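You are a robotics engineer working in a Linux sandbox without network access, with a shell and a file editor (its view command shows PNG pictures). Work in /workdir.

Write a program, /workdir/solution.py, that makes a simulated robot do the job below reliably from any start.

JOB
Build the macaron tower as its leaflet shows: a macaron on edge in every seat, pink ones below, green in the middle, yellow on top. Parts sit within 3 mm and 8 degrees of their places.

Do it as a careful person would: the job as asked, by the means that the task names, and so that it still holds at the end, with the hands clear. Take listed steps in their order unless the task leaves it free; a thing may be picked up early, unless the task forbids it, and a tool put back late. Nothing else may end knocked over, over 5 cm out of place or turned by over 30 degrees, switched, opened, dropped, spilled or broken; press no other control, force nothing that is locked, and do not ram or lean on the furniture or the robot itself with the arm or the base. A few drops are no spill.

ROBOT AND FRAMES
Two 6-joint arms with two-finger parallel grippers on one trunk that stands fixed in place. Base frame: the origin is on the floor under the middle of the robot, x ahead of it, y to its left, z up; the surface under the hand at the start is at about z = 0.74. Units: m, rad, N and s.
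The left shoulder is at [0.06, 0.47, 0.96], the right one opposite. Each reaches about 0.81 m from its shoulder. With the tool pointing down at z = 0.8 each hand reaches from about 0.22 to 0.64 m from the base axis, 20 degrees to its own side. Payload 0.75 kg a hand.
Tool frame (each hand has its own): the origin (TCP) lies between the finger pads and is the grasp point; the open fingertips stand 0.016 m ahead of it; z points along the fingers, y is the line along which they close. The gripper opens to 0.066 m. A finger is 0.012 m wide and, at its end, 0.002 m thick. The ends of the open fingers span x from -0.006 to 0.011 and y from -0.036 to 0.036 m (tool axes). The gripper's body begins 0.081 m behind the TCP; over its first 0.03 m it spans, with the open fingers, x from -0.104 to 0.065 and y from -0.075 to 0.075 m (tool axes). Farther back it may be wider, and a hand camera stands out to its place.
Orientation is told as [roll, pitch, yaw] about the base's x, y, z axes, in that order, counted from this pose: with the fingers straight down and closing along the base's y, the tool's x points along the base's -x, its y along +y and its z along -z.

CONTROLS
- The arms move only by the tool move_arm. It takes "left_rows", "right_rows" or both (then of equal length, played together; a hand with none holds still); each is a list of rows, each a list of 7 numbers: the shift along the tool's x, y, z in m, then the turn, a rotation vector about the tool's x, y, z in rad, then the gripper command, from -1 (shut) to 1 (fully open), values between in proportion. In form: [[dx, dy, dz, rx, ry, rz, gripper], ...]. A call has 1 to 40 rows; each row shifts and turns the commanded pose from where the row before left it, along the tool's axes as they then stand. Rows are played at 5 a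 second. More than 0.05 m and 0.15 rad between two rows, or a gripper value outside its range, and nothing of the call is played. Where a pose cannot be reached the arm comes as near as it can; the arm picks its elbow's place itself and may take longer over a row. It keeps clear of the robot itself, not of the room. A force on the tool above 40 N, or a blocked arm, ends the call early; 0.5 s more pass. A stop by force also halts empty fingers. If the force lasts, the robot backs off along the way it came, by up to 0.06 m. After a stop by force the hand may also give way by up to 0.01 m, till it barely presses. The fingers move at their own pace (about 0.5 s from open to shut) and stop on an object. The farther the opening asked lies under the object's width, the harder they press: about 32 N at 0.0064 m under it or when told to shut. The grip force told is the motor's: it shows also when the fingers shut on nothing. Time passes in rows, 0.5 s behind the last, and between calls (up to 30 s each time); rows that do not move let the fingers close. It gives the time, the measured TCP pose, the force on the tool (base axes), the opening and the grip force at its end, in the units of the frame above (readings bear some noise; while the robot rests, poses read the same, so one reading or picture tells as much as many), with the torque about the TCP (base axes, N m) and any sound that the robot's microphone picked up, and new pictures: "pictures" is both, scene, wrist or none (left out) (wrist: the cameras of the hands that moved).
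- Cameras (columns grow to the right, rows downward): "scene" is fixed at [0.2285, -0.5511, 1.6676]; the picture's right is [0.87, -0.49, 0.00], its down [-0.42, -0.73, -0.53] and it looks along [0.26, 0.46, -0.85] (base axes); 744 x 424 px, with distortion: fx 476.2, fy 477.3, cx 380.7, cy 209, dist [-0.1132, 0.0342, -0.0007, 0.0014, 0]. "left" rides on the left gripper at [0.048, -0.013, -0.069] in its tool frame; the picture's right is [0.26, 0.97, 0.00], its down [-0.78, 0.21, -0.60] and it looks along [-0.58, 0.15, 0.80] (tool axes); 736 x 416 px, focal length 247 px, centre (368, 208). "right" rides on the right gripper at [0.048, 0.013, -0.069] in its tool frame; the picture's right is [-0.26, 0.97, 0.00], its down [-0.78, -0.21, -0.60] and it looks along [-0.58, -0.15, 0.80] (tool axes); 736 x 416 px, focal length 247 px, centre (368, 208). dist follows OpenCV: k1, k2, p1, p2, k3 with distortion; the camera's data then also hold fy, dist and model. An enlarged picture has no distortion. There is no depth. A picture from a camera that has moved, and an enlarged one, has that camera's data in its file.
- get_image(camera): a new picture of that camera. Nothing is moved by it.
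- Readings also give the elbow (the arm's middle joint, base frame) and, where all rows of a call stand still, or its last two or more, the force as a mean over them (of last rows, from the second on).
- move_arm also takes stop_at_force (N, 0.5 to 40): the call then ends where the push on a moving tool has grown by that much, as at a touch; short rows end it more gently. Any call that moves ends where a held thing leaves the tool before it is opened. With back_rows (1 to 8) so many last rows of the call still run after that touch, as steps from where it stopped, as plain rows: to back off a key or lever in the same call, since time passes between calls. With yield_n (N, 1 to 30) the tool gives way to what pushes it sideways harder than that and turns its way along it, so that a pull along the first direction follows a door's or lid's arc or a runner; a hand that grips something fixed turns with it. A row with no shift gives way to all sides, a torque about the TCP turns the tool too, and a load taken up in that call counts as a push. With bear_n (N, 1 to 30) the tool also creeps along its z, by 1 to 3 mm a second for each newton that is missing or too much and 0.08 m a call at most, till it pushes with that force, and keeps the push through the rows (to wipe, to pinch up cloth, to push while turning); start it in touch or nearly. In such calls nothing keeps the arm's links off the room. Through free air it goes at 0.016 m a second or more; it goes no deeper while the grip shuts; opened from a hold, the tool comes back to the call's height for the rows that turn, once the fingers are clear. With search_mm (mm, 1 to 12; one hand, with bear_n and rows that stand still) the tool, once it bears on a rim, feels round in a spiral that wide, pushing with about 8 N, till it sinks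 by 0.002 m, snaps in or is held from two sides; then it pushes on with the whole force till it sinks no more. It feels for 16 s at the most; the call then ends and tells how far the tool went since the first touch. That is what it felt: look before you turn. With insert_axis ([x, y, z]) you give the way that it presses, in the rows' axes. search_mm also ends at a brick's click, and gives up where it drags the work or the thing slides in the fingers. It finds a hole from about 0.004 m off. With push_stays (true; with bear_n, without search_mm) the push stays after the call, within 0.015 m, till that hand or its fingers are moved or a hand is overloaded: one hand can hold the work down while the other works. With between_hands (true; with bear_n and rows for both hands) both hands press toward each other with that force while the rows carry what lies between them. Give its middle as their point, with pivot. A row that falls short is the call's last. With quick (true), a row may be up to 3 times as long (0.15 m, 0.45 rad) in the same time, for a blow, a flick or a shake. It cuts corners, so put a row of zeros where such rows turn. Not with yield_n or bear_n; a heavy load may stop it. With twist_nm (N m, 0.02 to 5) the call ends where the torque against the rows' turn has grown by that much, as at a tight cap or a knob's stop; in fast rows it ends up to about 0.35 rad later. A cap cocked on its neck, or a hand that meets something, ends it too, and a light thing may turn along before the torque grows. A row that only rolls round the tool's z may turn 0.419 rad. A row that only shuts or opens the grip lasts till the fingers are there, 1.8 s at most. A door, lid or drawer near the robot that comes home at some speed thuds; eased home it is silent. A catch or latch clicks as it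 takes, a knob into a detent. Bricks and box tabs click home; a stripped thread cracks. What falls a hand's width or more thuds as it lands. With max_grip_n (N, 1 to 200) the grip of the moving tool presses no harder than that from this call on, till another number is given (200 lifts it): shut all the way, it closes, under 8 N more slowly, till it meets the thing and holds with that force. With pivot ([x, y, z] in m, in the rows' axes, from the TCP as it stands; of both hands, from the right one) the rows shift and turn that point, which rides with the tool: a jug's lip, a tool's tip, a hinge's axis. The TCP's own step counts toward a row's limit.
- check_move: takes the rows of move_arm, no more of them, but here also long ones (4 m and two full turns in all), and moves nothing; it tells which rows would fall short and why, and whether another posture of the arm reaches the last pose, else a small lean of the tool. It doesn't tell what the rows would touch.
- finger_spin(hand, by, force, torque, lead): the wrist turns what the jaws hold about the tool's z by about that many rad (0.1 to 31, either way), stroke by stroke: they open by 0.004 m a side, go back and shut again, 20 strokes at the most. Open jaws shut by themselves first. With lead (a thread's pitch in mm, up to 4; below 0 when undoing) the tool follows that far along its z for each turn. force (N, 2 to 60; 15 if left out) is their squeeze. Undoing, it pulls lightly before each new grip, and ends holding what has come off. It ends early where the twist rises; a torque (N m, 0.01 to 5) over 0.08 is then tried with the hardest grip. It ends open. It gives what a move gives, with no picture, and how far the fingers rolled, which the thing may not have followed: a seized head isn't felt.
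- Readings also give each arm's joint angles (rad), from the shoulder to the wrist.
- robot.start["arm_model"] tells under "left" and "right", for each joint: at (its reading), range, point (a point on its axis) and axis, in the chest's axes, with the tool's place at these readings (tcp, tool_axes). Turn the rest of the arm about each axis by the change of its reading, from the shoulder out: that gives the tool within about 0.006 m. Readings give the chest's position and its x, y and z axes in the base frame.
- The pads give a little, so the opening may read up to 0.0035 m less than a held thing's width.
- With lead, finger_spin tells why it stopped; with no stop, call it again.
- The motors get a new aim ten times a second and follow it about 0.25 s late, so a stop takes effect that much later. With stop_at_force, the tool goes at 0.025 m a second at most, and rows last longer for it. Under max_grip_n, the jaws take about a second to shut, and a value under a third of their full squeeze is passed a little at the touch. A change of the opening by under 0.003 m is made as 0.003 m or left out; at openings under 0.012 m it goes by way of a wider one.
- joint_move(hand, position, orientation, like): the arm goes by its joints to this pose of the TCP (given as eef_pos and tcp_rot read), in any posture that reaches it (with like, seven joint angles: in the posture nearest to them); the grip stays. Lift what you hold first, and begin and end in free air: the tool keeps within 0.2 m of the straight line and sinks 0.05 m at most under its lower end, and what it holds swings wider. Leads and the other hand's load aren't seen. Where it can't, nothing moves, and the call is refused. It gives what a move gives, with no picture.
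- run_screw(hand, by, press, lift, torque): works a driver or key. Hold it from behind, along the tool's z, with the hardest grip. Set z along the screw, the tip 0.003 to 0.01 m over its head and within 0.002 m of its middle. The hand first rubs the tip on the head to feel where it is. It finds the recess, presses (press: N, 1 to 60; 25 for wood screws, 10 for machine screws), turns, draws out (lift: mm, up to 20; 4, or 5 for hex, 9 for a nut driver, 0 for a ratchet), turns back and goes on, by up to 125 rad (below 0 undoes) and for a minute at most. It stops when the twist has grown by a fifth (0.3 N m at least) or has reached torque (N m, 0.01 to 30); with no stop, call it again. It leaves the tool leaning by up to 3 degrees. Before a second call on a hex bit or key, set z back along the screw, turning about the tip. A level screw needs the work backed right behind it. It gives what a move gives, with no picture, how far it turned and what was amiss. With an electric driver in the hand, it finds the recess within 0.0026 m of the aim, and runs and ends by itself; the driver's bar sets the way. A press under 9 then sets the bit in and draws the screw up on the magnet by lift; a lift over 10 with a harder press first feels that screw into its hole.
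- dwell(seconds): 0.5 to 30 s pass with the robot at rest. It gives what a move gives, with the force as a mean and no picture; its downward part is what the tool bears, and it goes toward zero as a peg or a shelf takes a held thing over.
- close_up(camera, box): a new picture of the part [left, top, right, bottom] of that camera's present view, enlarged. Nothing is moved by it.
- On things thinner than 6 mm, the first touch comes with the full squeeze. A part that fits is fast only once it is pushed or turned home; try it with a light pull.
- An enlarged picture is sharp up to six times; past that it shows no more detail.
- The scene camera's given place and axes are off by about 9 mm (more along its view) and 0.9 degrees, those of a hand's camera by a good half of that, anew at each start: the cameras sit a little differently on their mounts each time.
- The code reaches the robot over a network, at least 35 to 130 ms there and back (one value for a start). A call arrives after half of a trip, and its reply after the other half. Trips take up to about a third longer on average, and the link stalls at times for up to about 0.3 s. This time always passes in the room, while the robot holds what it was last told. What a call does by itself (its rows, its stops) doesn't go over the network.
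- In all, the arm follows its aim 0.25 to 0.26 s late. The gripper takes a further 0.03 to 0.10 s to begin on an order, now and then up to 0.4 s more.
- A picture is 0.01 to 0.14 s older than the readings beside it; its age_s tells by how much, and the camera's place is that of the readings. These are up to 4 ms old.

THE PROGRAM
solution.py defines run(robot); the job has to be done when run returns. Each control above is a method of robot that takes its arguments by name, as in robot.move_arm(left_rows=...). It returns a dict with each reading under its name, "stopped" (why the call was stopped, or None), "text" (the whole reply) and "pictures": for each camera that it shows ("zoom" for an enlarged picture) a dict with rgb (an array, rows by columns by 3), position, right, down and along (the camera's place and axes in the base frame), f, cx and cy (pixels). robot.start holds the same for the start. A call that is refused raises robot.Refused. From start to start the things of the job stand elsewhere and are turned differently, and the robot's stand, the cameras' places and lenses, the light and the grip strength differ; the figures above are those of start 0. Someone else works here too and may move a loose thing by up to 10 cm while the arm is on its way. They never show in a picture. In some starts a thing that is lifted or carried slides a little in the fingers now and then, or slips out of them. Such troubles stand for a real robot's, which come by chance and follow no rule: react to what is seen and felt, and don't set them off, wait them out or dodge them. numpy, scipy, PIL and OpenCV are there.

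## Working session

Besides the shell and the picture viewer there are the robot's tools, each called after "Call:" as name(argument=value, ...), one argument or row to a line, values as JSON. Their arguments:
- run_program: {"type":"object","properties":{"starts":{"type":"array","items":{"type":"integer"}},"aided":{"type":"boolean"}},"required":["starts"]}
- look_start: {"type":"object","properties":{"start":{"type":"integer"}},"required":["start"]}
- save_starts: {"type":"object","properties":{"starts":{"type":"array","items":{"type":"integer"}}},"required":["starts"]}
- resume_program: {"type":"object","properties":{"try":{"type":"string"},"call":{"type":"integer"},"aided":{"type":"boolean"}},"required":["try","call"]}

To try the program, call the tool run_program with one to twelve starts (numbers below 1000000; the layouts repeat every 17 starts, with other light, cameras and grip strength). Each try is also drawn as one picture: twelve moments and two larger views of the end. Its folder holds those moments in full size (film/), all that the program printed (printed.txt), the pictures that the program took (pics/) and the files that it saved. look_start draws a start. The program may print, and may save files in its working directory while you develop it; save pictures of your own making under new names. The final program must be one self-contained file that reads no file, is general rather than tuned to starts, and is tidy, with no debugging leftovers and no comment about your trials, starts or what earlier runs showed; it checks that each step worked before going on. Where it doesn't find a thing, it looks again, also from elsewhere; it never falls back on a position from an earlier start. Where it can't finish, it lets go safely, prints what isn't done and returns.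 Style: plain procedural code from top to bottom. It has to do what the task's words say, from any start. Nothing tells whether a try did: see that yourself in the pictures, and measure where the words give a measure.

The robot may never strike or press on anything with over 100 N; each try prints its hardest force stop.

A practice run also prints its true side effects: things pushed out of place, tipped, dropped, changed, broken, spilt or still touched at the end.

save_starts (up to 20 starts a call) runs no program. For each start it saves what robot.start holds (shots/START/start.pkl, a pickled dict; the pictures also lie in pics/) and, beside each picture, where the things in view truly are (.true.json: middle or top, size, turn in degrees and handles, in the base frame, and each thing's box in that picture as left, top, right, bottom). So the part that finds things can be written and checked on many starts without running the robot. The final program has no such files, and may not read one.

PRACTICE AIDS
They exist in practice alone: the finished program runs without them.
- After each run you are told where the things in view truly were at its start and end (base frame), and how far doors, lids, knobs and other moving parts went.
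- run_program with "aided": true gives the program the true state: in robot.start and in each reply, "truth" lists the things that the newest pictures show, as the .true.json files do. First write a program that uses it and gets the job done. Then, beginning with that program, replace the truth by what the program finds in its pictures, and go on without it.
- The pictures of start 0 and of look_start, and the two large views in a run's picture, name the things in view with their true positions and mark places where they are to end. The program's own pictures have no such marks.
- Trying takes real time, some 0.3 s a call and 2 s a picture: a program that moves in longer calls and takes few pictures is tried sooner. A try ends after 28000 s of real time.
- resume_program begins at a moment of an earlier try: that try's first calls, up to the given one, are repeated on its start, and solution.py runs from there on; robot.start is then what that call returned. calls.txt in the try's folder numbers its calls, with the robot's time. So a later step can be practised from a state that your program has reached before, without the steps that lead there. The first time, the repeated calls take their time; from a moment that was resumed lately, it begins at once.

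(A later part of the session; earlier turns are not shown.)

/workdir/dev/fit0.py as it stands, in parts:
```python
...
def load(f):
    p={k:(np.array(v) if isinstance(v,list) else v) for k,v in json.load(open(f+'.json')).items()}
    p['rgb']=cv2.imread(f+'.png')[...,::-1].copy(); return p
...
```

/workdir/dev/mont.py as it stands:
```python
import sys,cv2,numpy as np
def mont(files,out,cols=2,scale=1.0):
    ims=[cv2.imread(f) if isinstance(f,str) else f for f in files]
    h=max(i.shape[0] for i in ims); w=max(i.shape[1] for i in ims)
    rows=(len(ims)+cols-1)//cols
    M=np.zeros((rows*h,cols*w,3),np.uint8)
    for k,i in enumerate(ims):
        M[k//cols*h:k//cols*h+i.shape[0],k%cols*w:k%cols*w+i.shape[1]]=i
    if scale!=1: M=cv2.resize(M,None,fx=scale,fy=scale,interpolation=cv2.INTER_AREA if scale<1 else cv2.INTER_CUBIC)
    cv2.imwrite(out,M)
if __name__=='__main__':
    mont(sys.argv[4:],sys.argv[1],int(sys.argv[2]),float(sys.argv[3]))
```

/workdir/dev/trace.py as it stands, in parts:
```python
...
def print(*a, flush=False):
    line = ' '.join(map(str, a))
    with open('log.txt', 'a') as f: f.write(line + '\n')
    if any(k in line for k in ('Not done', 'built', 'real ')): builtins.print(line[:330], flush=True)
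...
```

View /tmp/m.png

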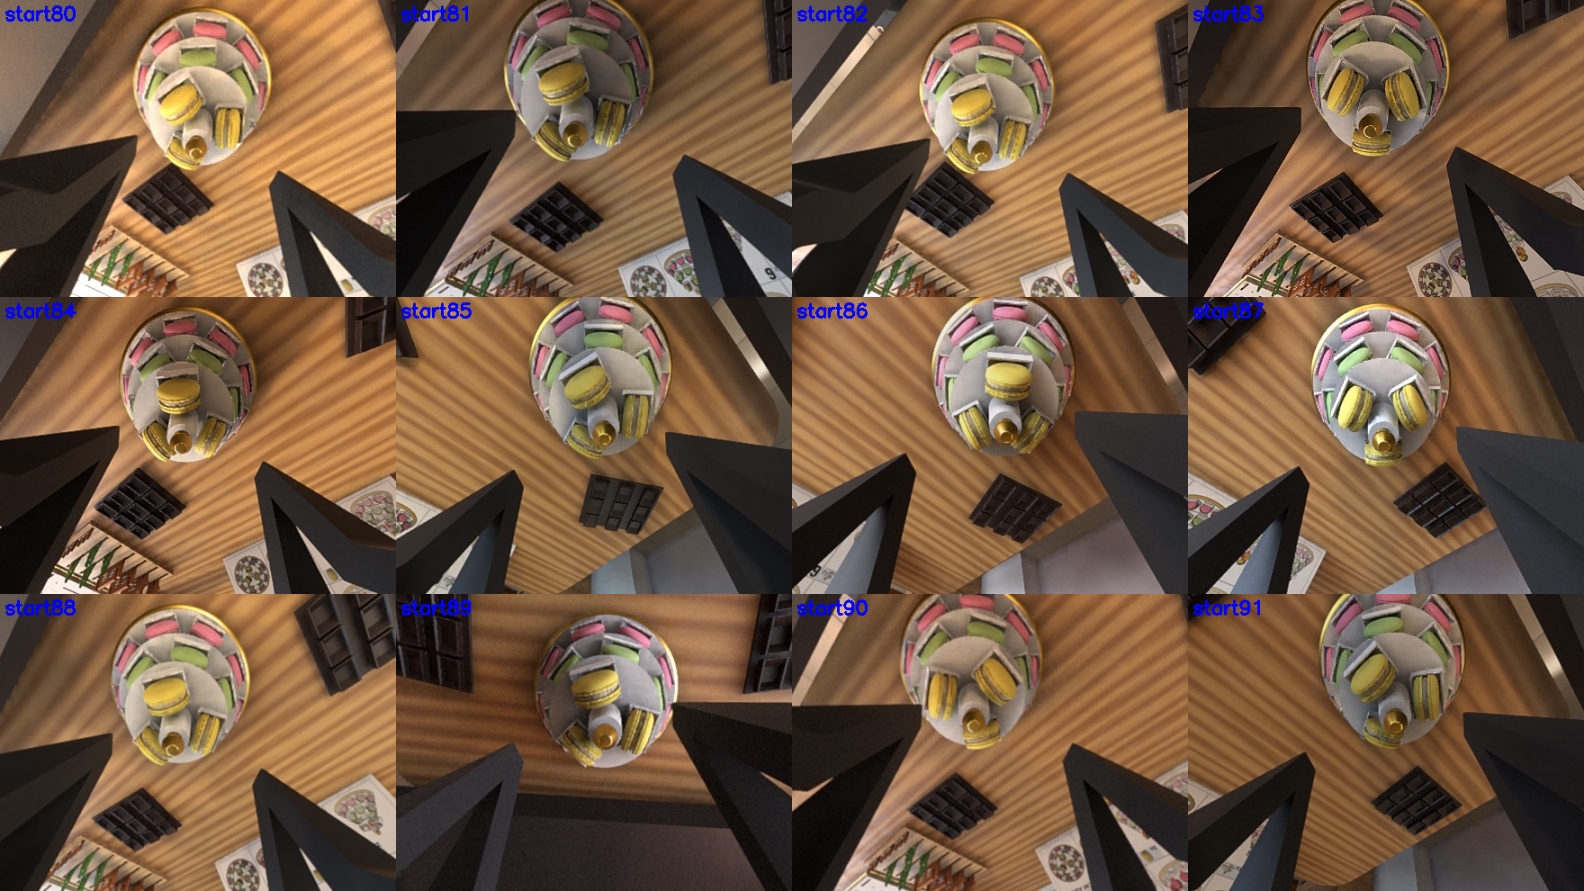

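```bash
cd /workdir; tail -16 runs/045_start89/calls.txt | tr '\n' ';'; python3 - <<'E'
import glob,sys,cv2,json
sys.path.insert(0,'dev')
from mont import mont
ims=[]
for s,(a,b) in {89:(852,999),85:(528,545)}.items():
    d=f'/workdir/runs/045_start{s}'
    fs=sorted(glob.glob(d+'/pics/*.png'),key=lambda f:int(f.split('/')[-1].split('_')[0]))
    n=lambda f:int(f.split('/')[-1].split('_')[0])
    sel=fs[-4:] if s==89 else [f for f in fs if a<=n(f)<=b][:4]
    for f in sel:
        im=cv2.resize(cv2.imread(f),(736,416)); cv2.putText(im,f'{s} {f.split("/")[-1]}',(5,26),0,0.9,(255,0,0),2); ims.append(im)
        try:
            j=json.load(open(f[:-4]+'.json')); print(f.split('/')[-1], {k:j[k] for k in ('position','along','right') if k in j})
        except Exception as e: print(e)
mont(ims,'/tmp/m.png',4,0.55)
E
```

```text
822 1298.4 s get_image;823 1302.0 s move_arm;824 1303.1 s move_arm;825 1303.2 s get_image;826 1307.3 s move_arm;827 1308.4 s move_arm;828 1309.8 s move_arm;829 1311.1 s move_arm;830 1312.3 s move_arm;831 1312.5 s get_image;832 1315.5 s move_arm;833 1317.4 s move_arm;834 1317.5 s get_image;835 1324.1 s move_arm;836 1325.0 s joint_move;837 1331.7 s move_arm;881_right.png {'position': [0.41, -0.0002, 1.0016], 'along': [-0.5294, 0.0236, -0.848], 'right': [0.0083, -0.9994, -0.033]}
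884_right.png {'position': [0.4081, 0.0014, 1.0016], 'along': [-0.5188, 0.0211, -0.8547], 'right': [0.0074, -0.9995, -0.0292]}
890_right.png {'position': [0.4052, 0.0007, 1.0149], 'along': [-0.5159, 0.0335, -0.856], 'right': [0.0051, -0.9991, -0.0421]}
893_right.png {'position': [0.4043, -0.0016, 1.1006], 'along': [-0.5191, 0.0271, -0.8542], 'right': [0.0005, -0.9995, -0.032]}
529_right.png {'position': [0.3697, -0.3634, 0.8793], 'along': [0.5405, 0.2406, -0.8063], 'right': [-0.3907, 0.9204, 0.0127]}
540_right.png {'position': [0.3525, -0.3342, 1.0549], 'along': [0.5914, 0.0857, -0.8018], 'right': [-0.1445, 0.9895, -0.0007]}
541_zoom.png {'position': [0.3525, -0.3342, 1.0549], 'along': [0.5913, 0.0857, -0.8018], 'right': [-0.1445, 0.9895, -0.0008]}
543_right.png {'position': [0.3783, -0.3175, 1.0562], 'along': [0.5857, 0.0864, -0.8059], 'right': [-0.1461, 0.9893, -0.0001]}
```

View /tmp/m.png

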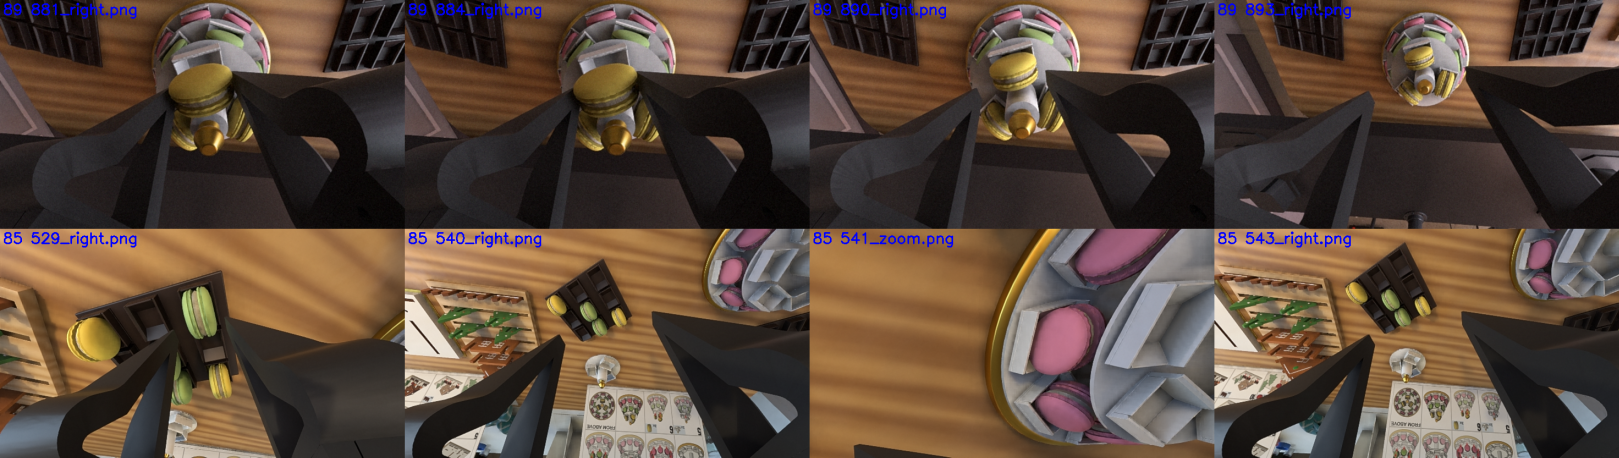

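View /workdir/runs/045_start89/film.png

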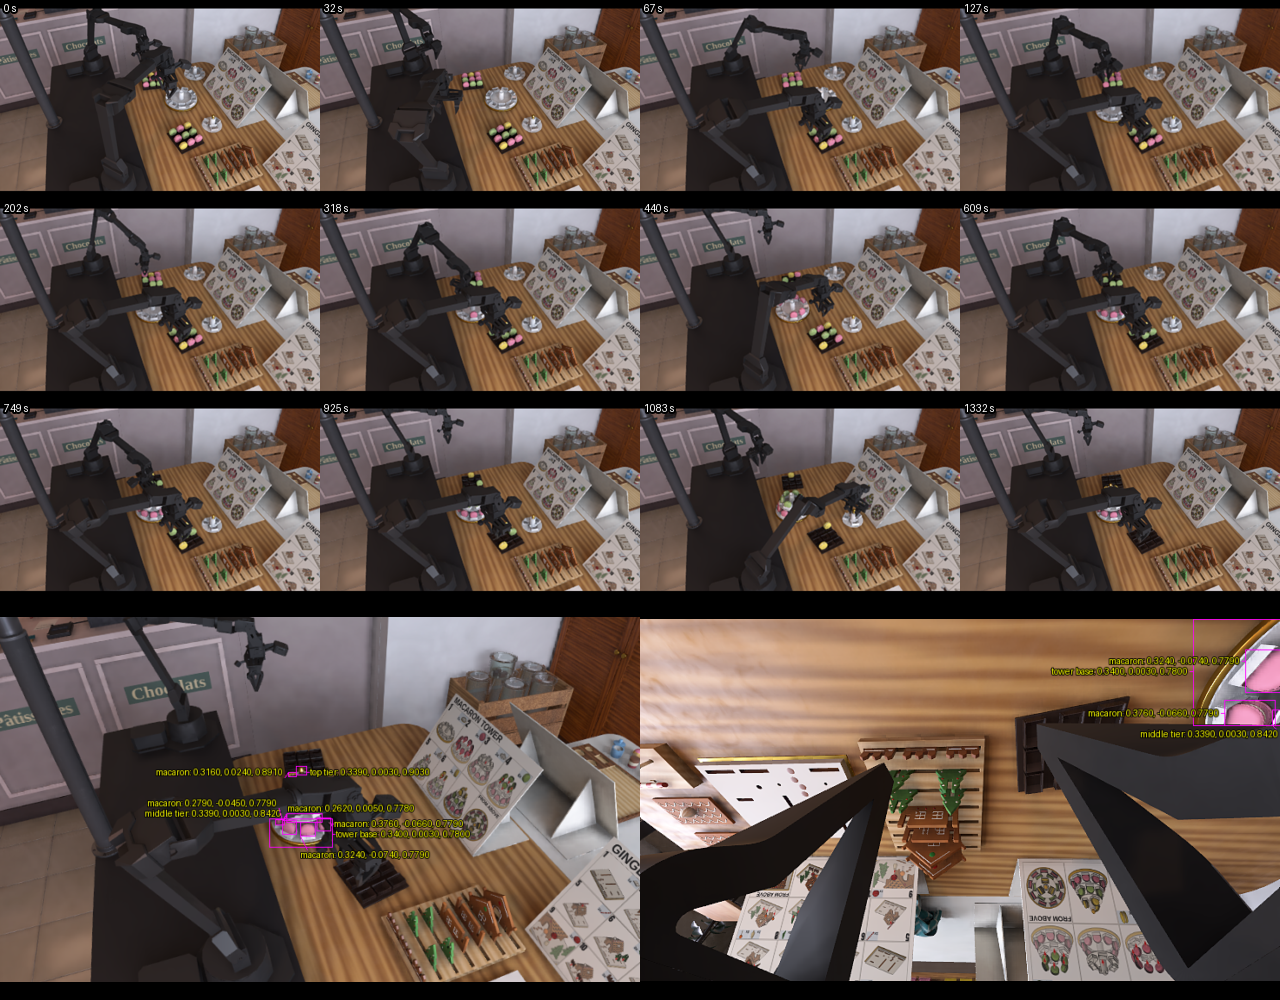

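```bash
cd /workdir; sed -n 480,512p runs/045_start85/calls.txt | tr '\n' ';'; python3 - <<'E'
import glob,sys,cv2,json
sys.path.insert(0,'dev')
from mont import mont
ims=[]
d=f'/workdir/runs/045_start85'
fs=sorted(glob.glob(d+'/pics/*.png'),key=lambda f:int(f.split('/')[-1].split('_')[0]))
n=lambda f:int(f.split('/')[-1].split('_')[0])
for f in [f for f in fs if 544<=n(f)<=590][:12]:
    im=cv2.resize(cv2.imread(f),(736,416)); cv2.putText(im,f'85 {f.split("/")[-1]}',(5,26),0,0.9,(255,0,0),2); ims.append(im)
mont(ims,'/tmp/m.png',4,0.55)
E
```

```text
480 774.9 s get_image;481 776.4 s move_arm;482 777.4 s move_arm;483 777.5 s get_image;484 779.1 s move_arm;485 780.3 s move_arm;486 782.5 s move_arm;487 783.7 s move_arm;488 784.9 s move_arm;489 788.3 s move_arm;490 789.5 s move_arm;491 790.3 s joint_move;492 792.9 s move_arm;493 794.9 s move_arm;494 795.0 s get_image;495 796.4 s close_up;496 800.8 s move_arm;497 800.8 s get_image;498 802.3 s close_up;499 807.6 s move_arm;500 807.7 s get_image;501 809.0 s close_up;502 813.9 s move_arm;503 813.9 s get_image;504 815.0 s close_up;505 822.4 s move_arm;506 825.4 s move_arm;507 825.5 s get_image;508 826.7 s close_up;509 830.3 s move_arm;510 830.4 s get_image;511 830.5 s close_up;512 832.7 s move_arm;
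```

View /tmp/m.png

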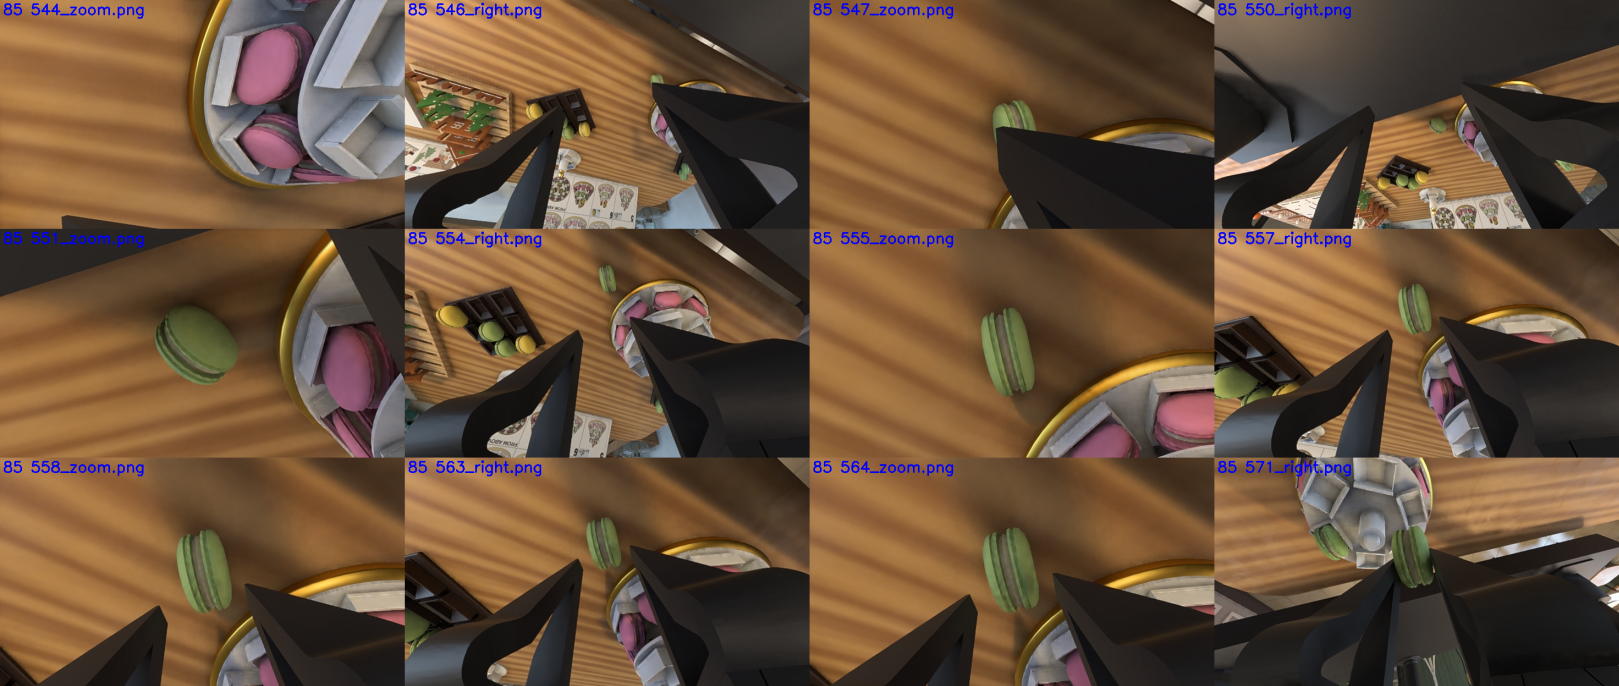

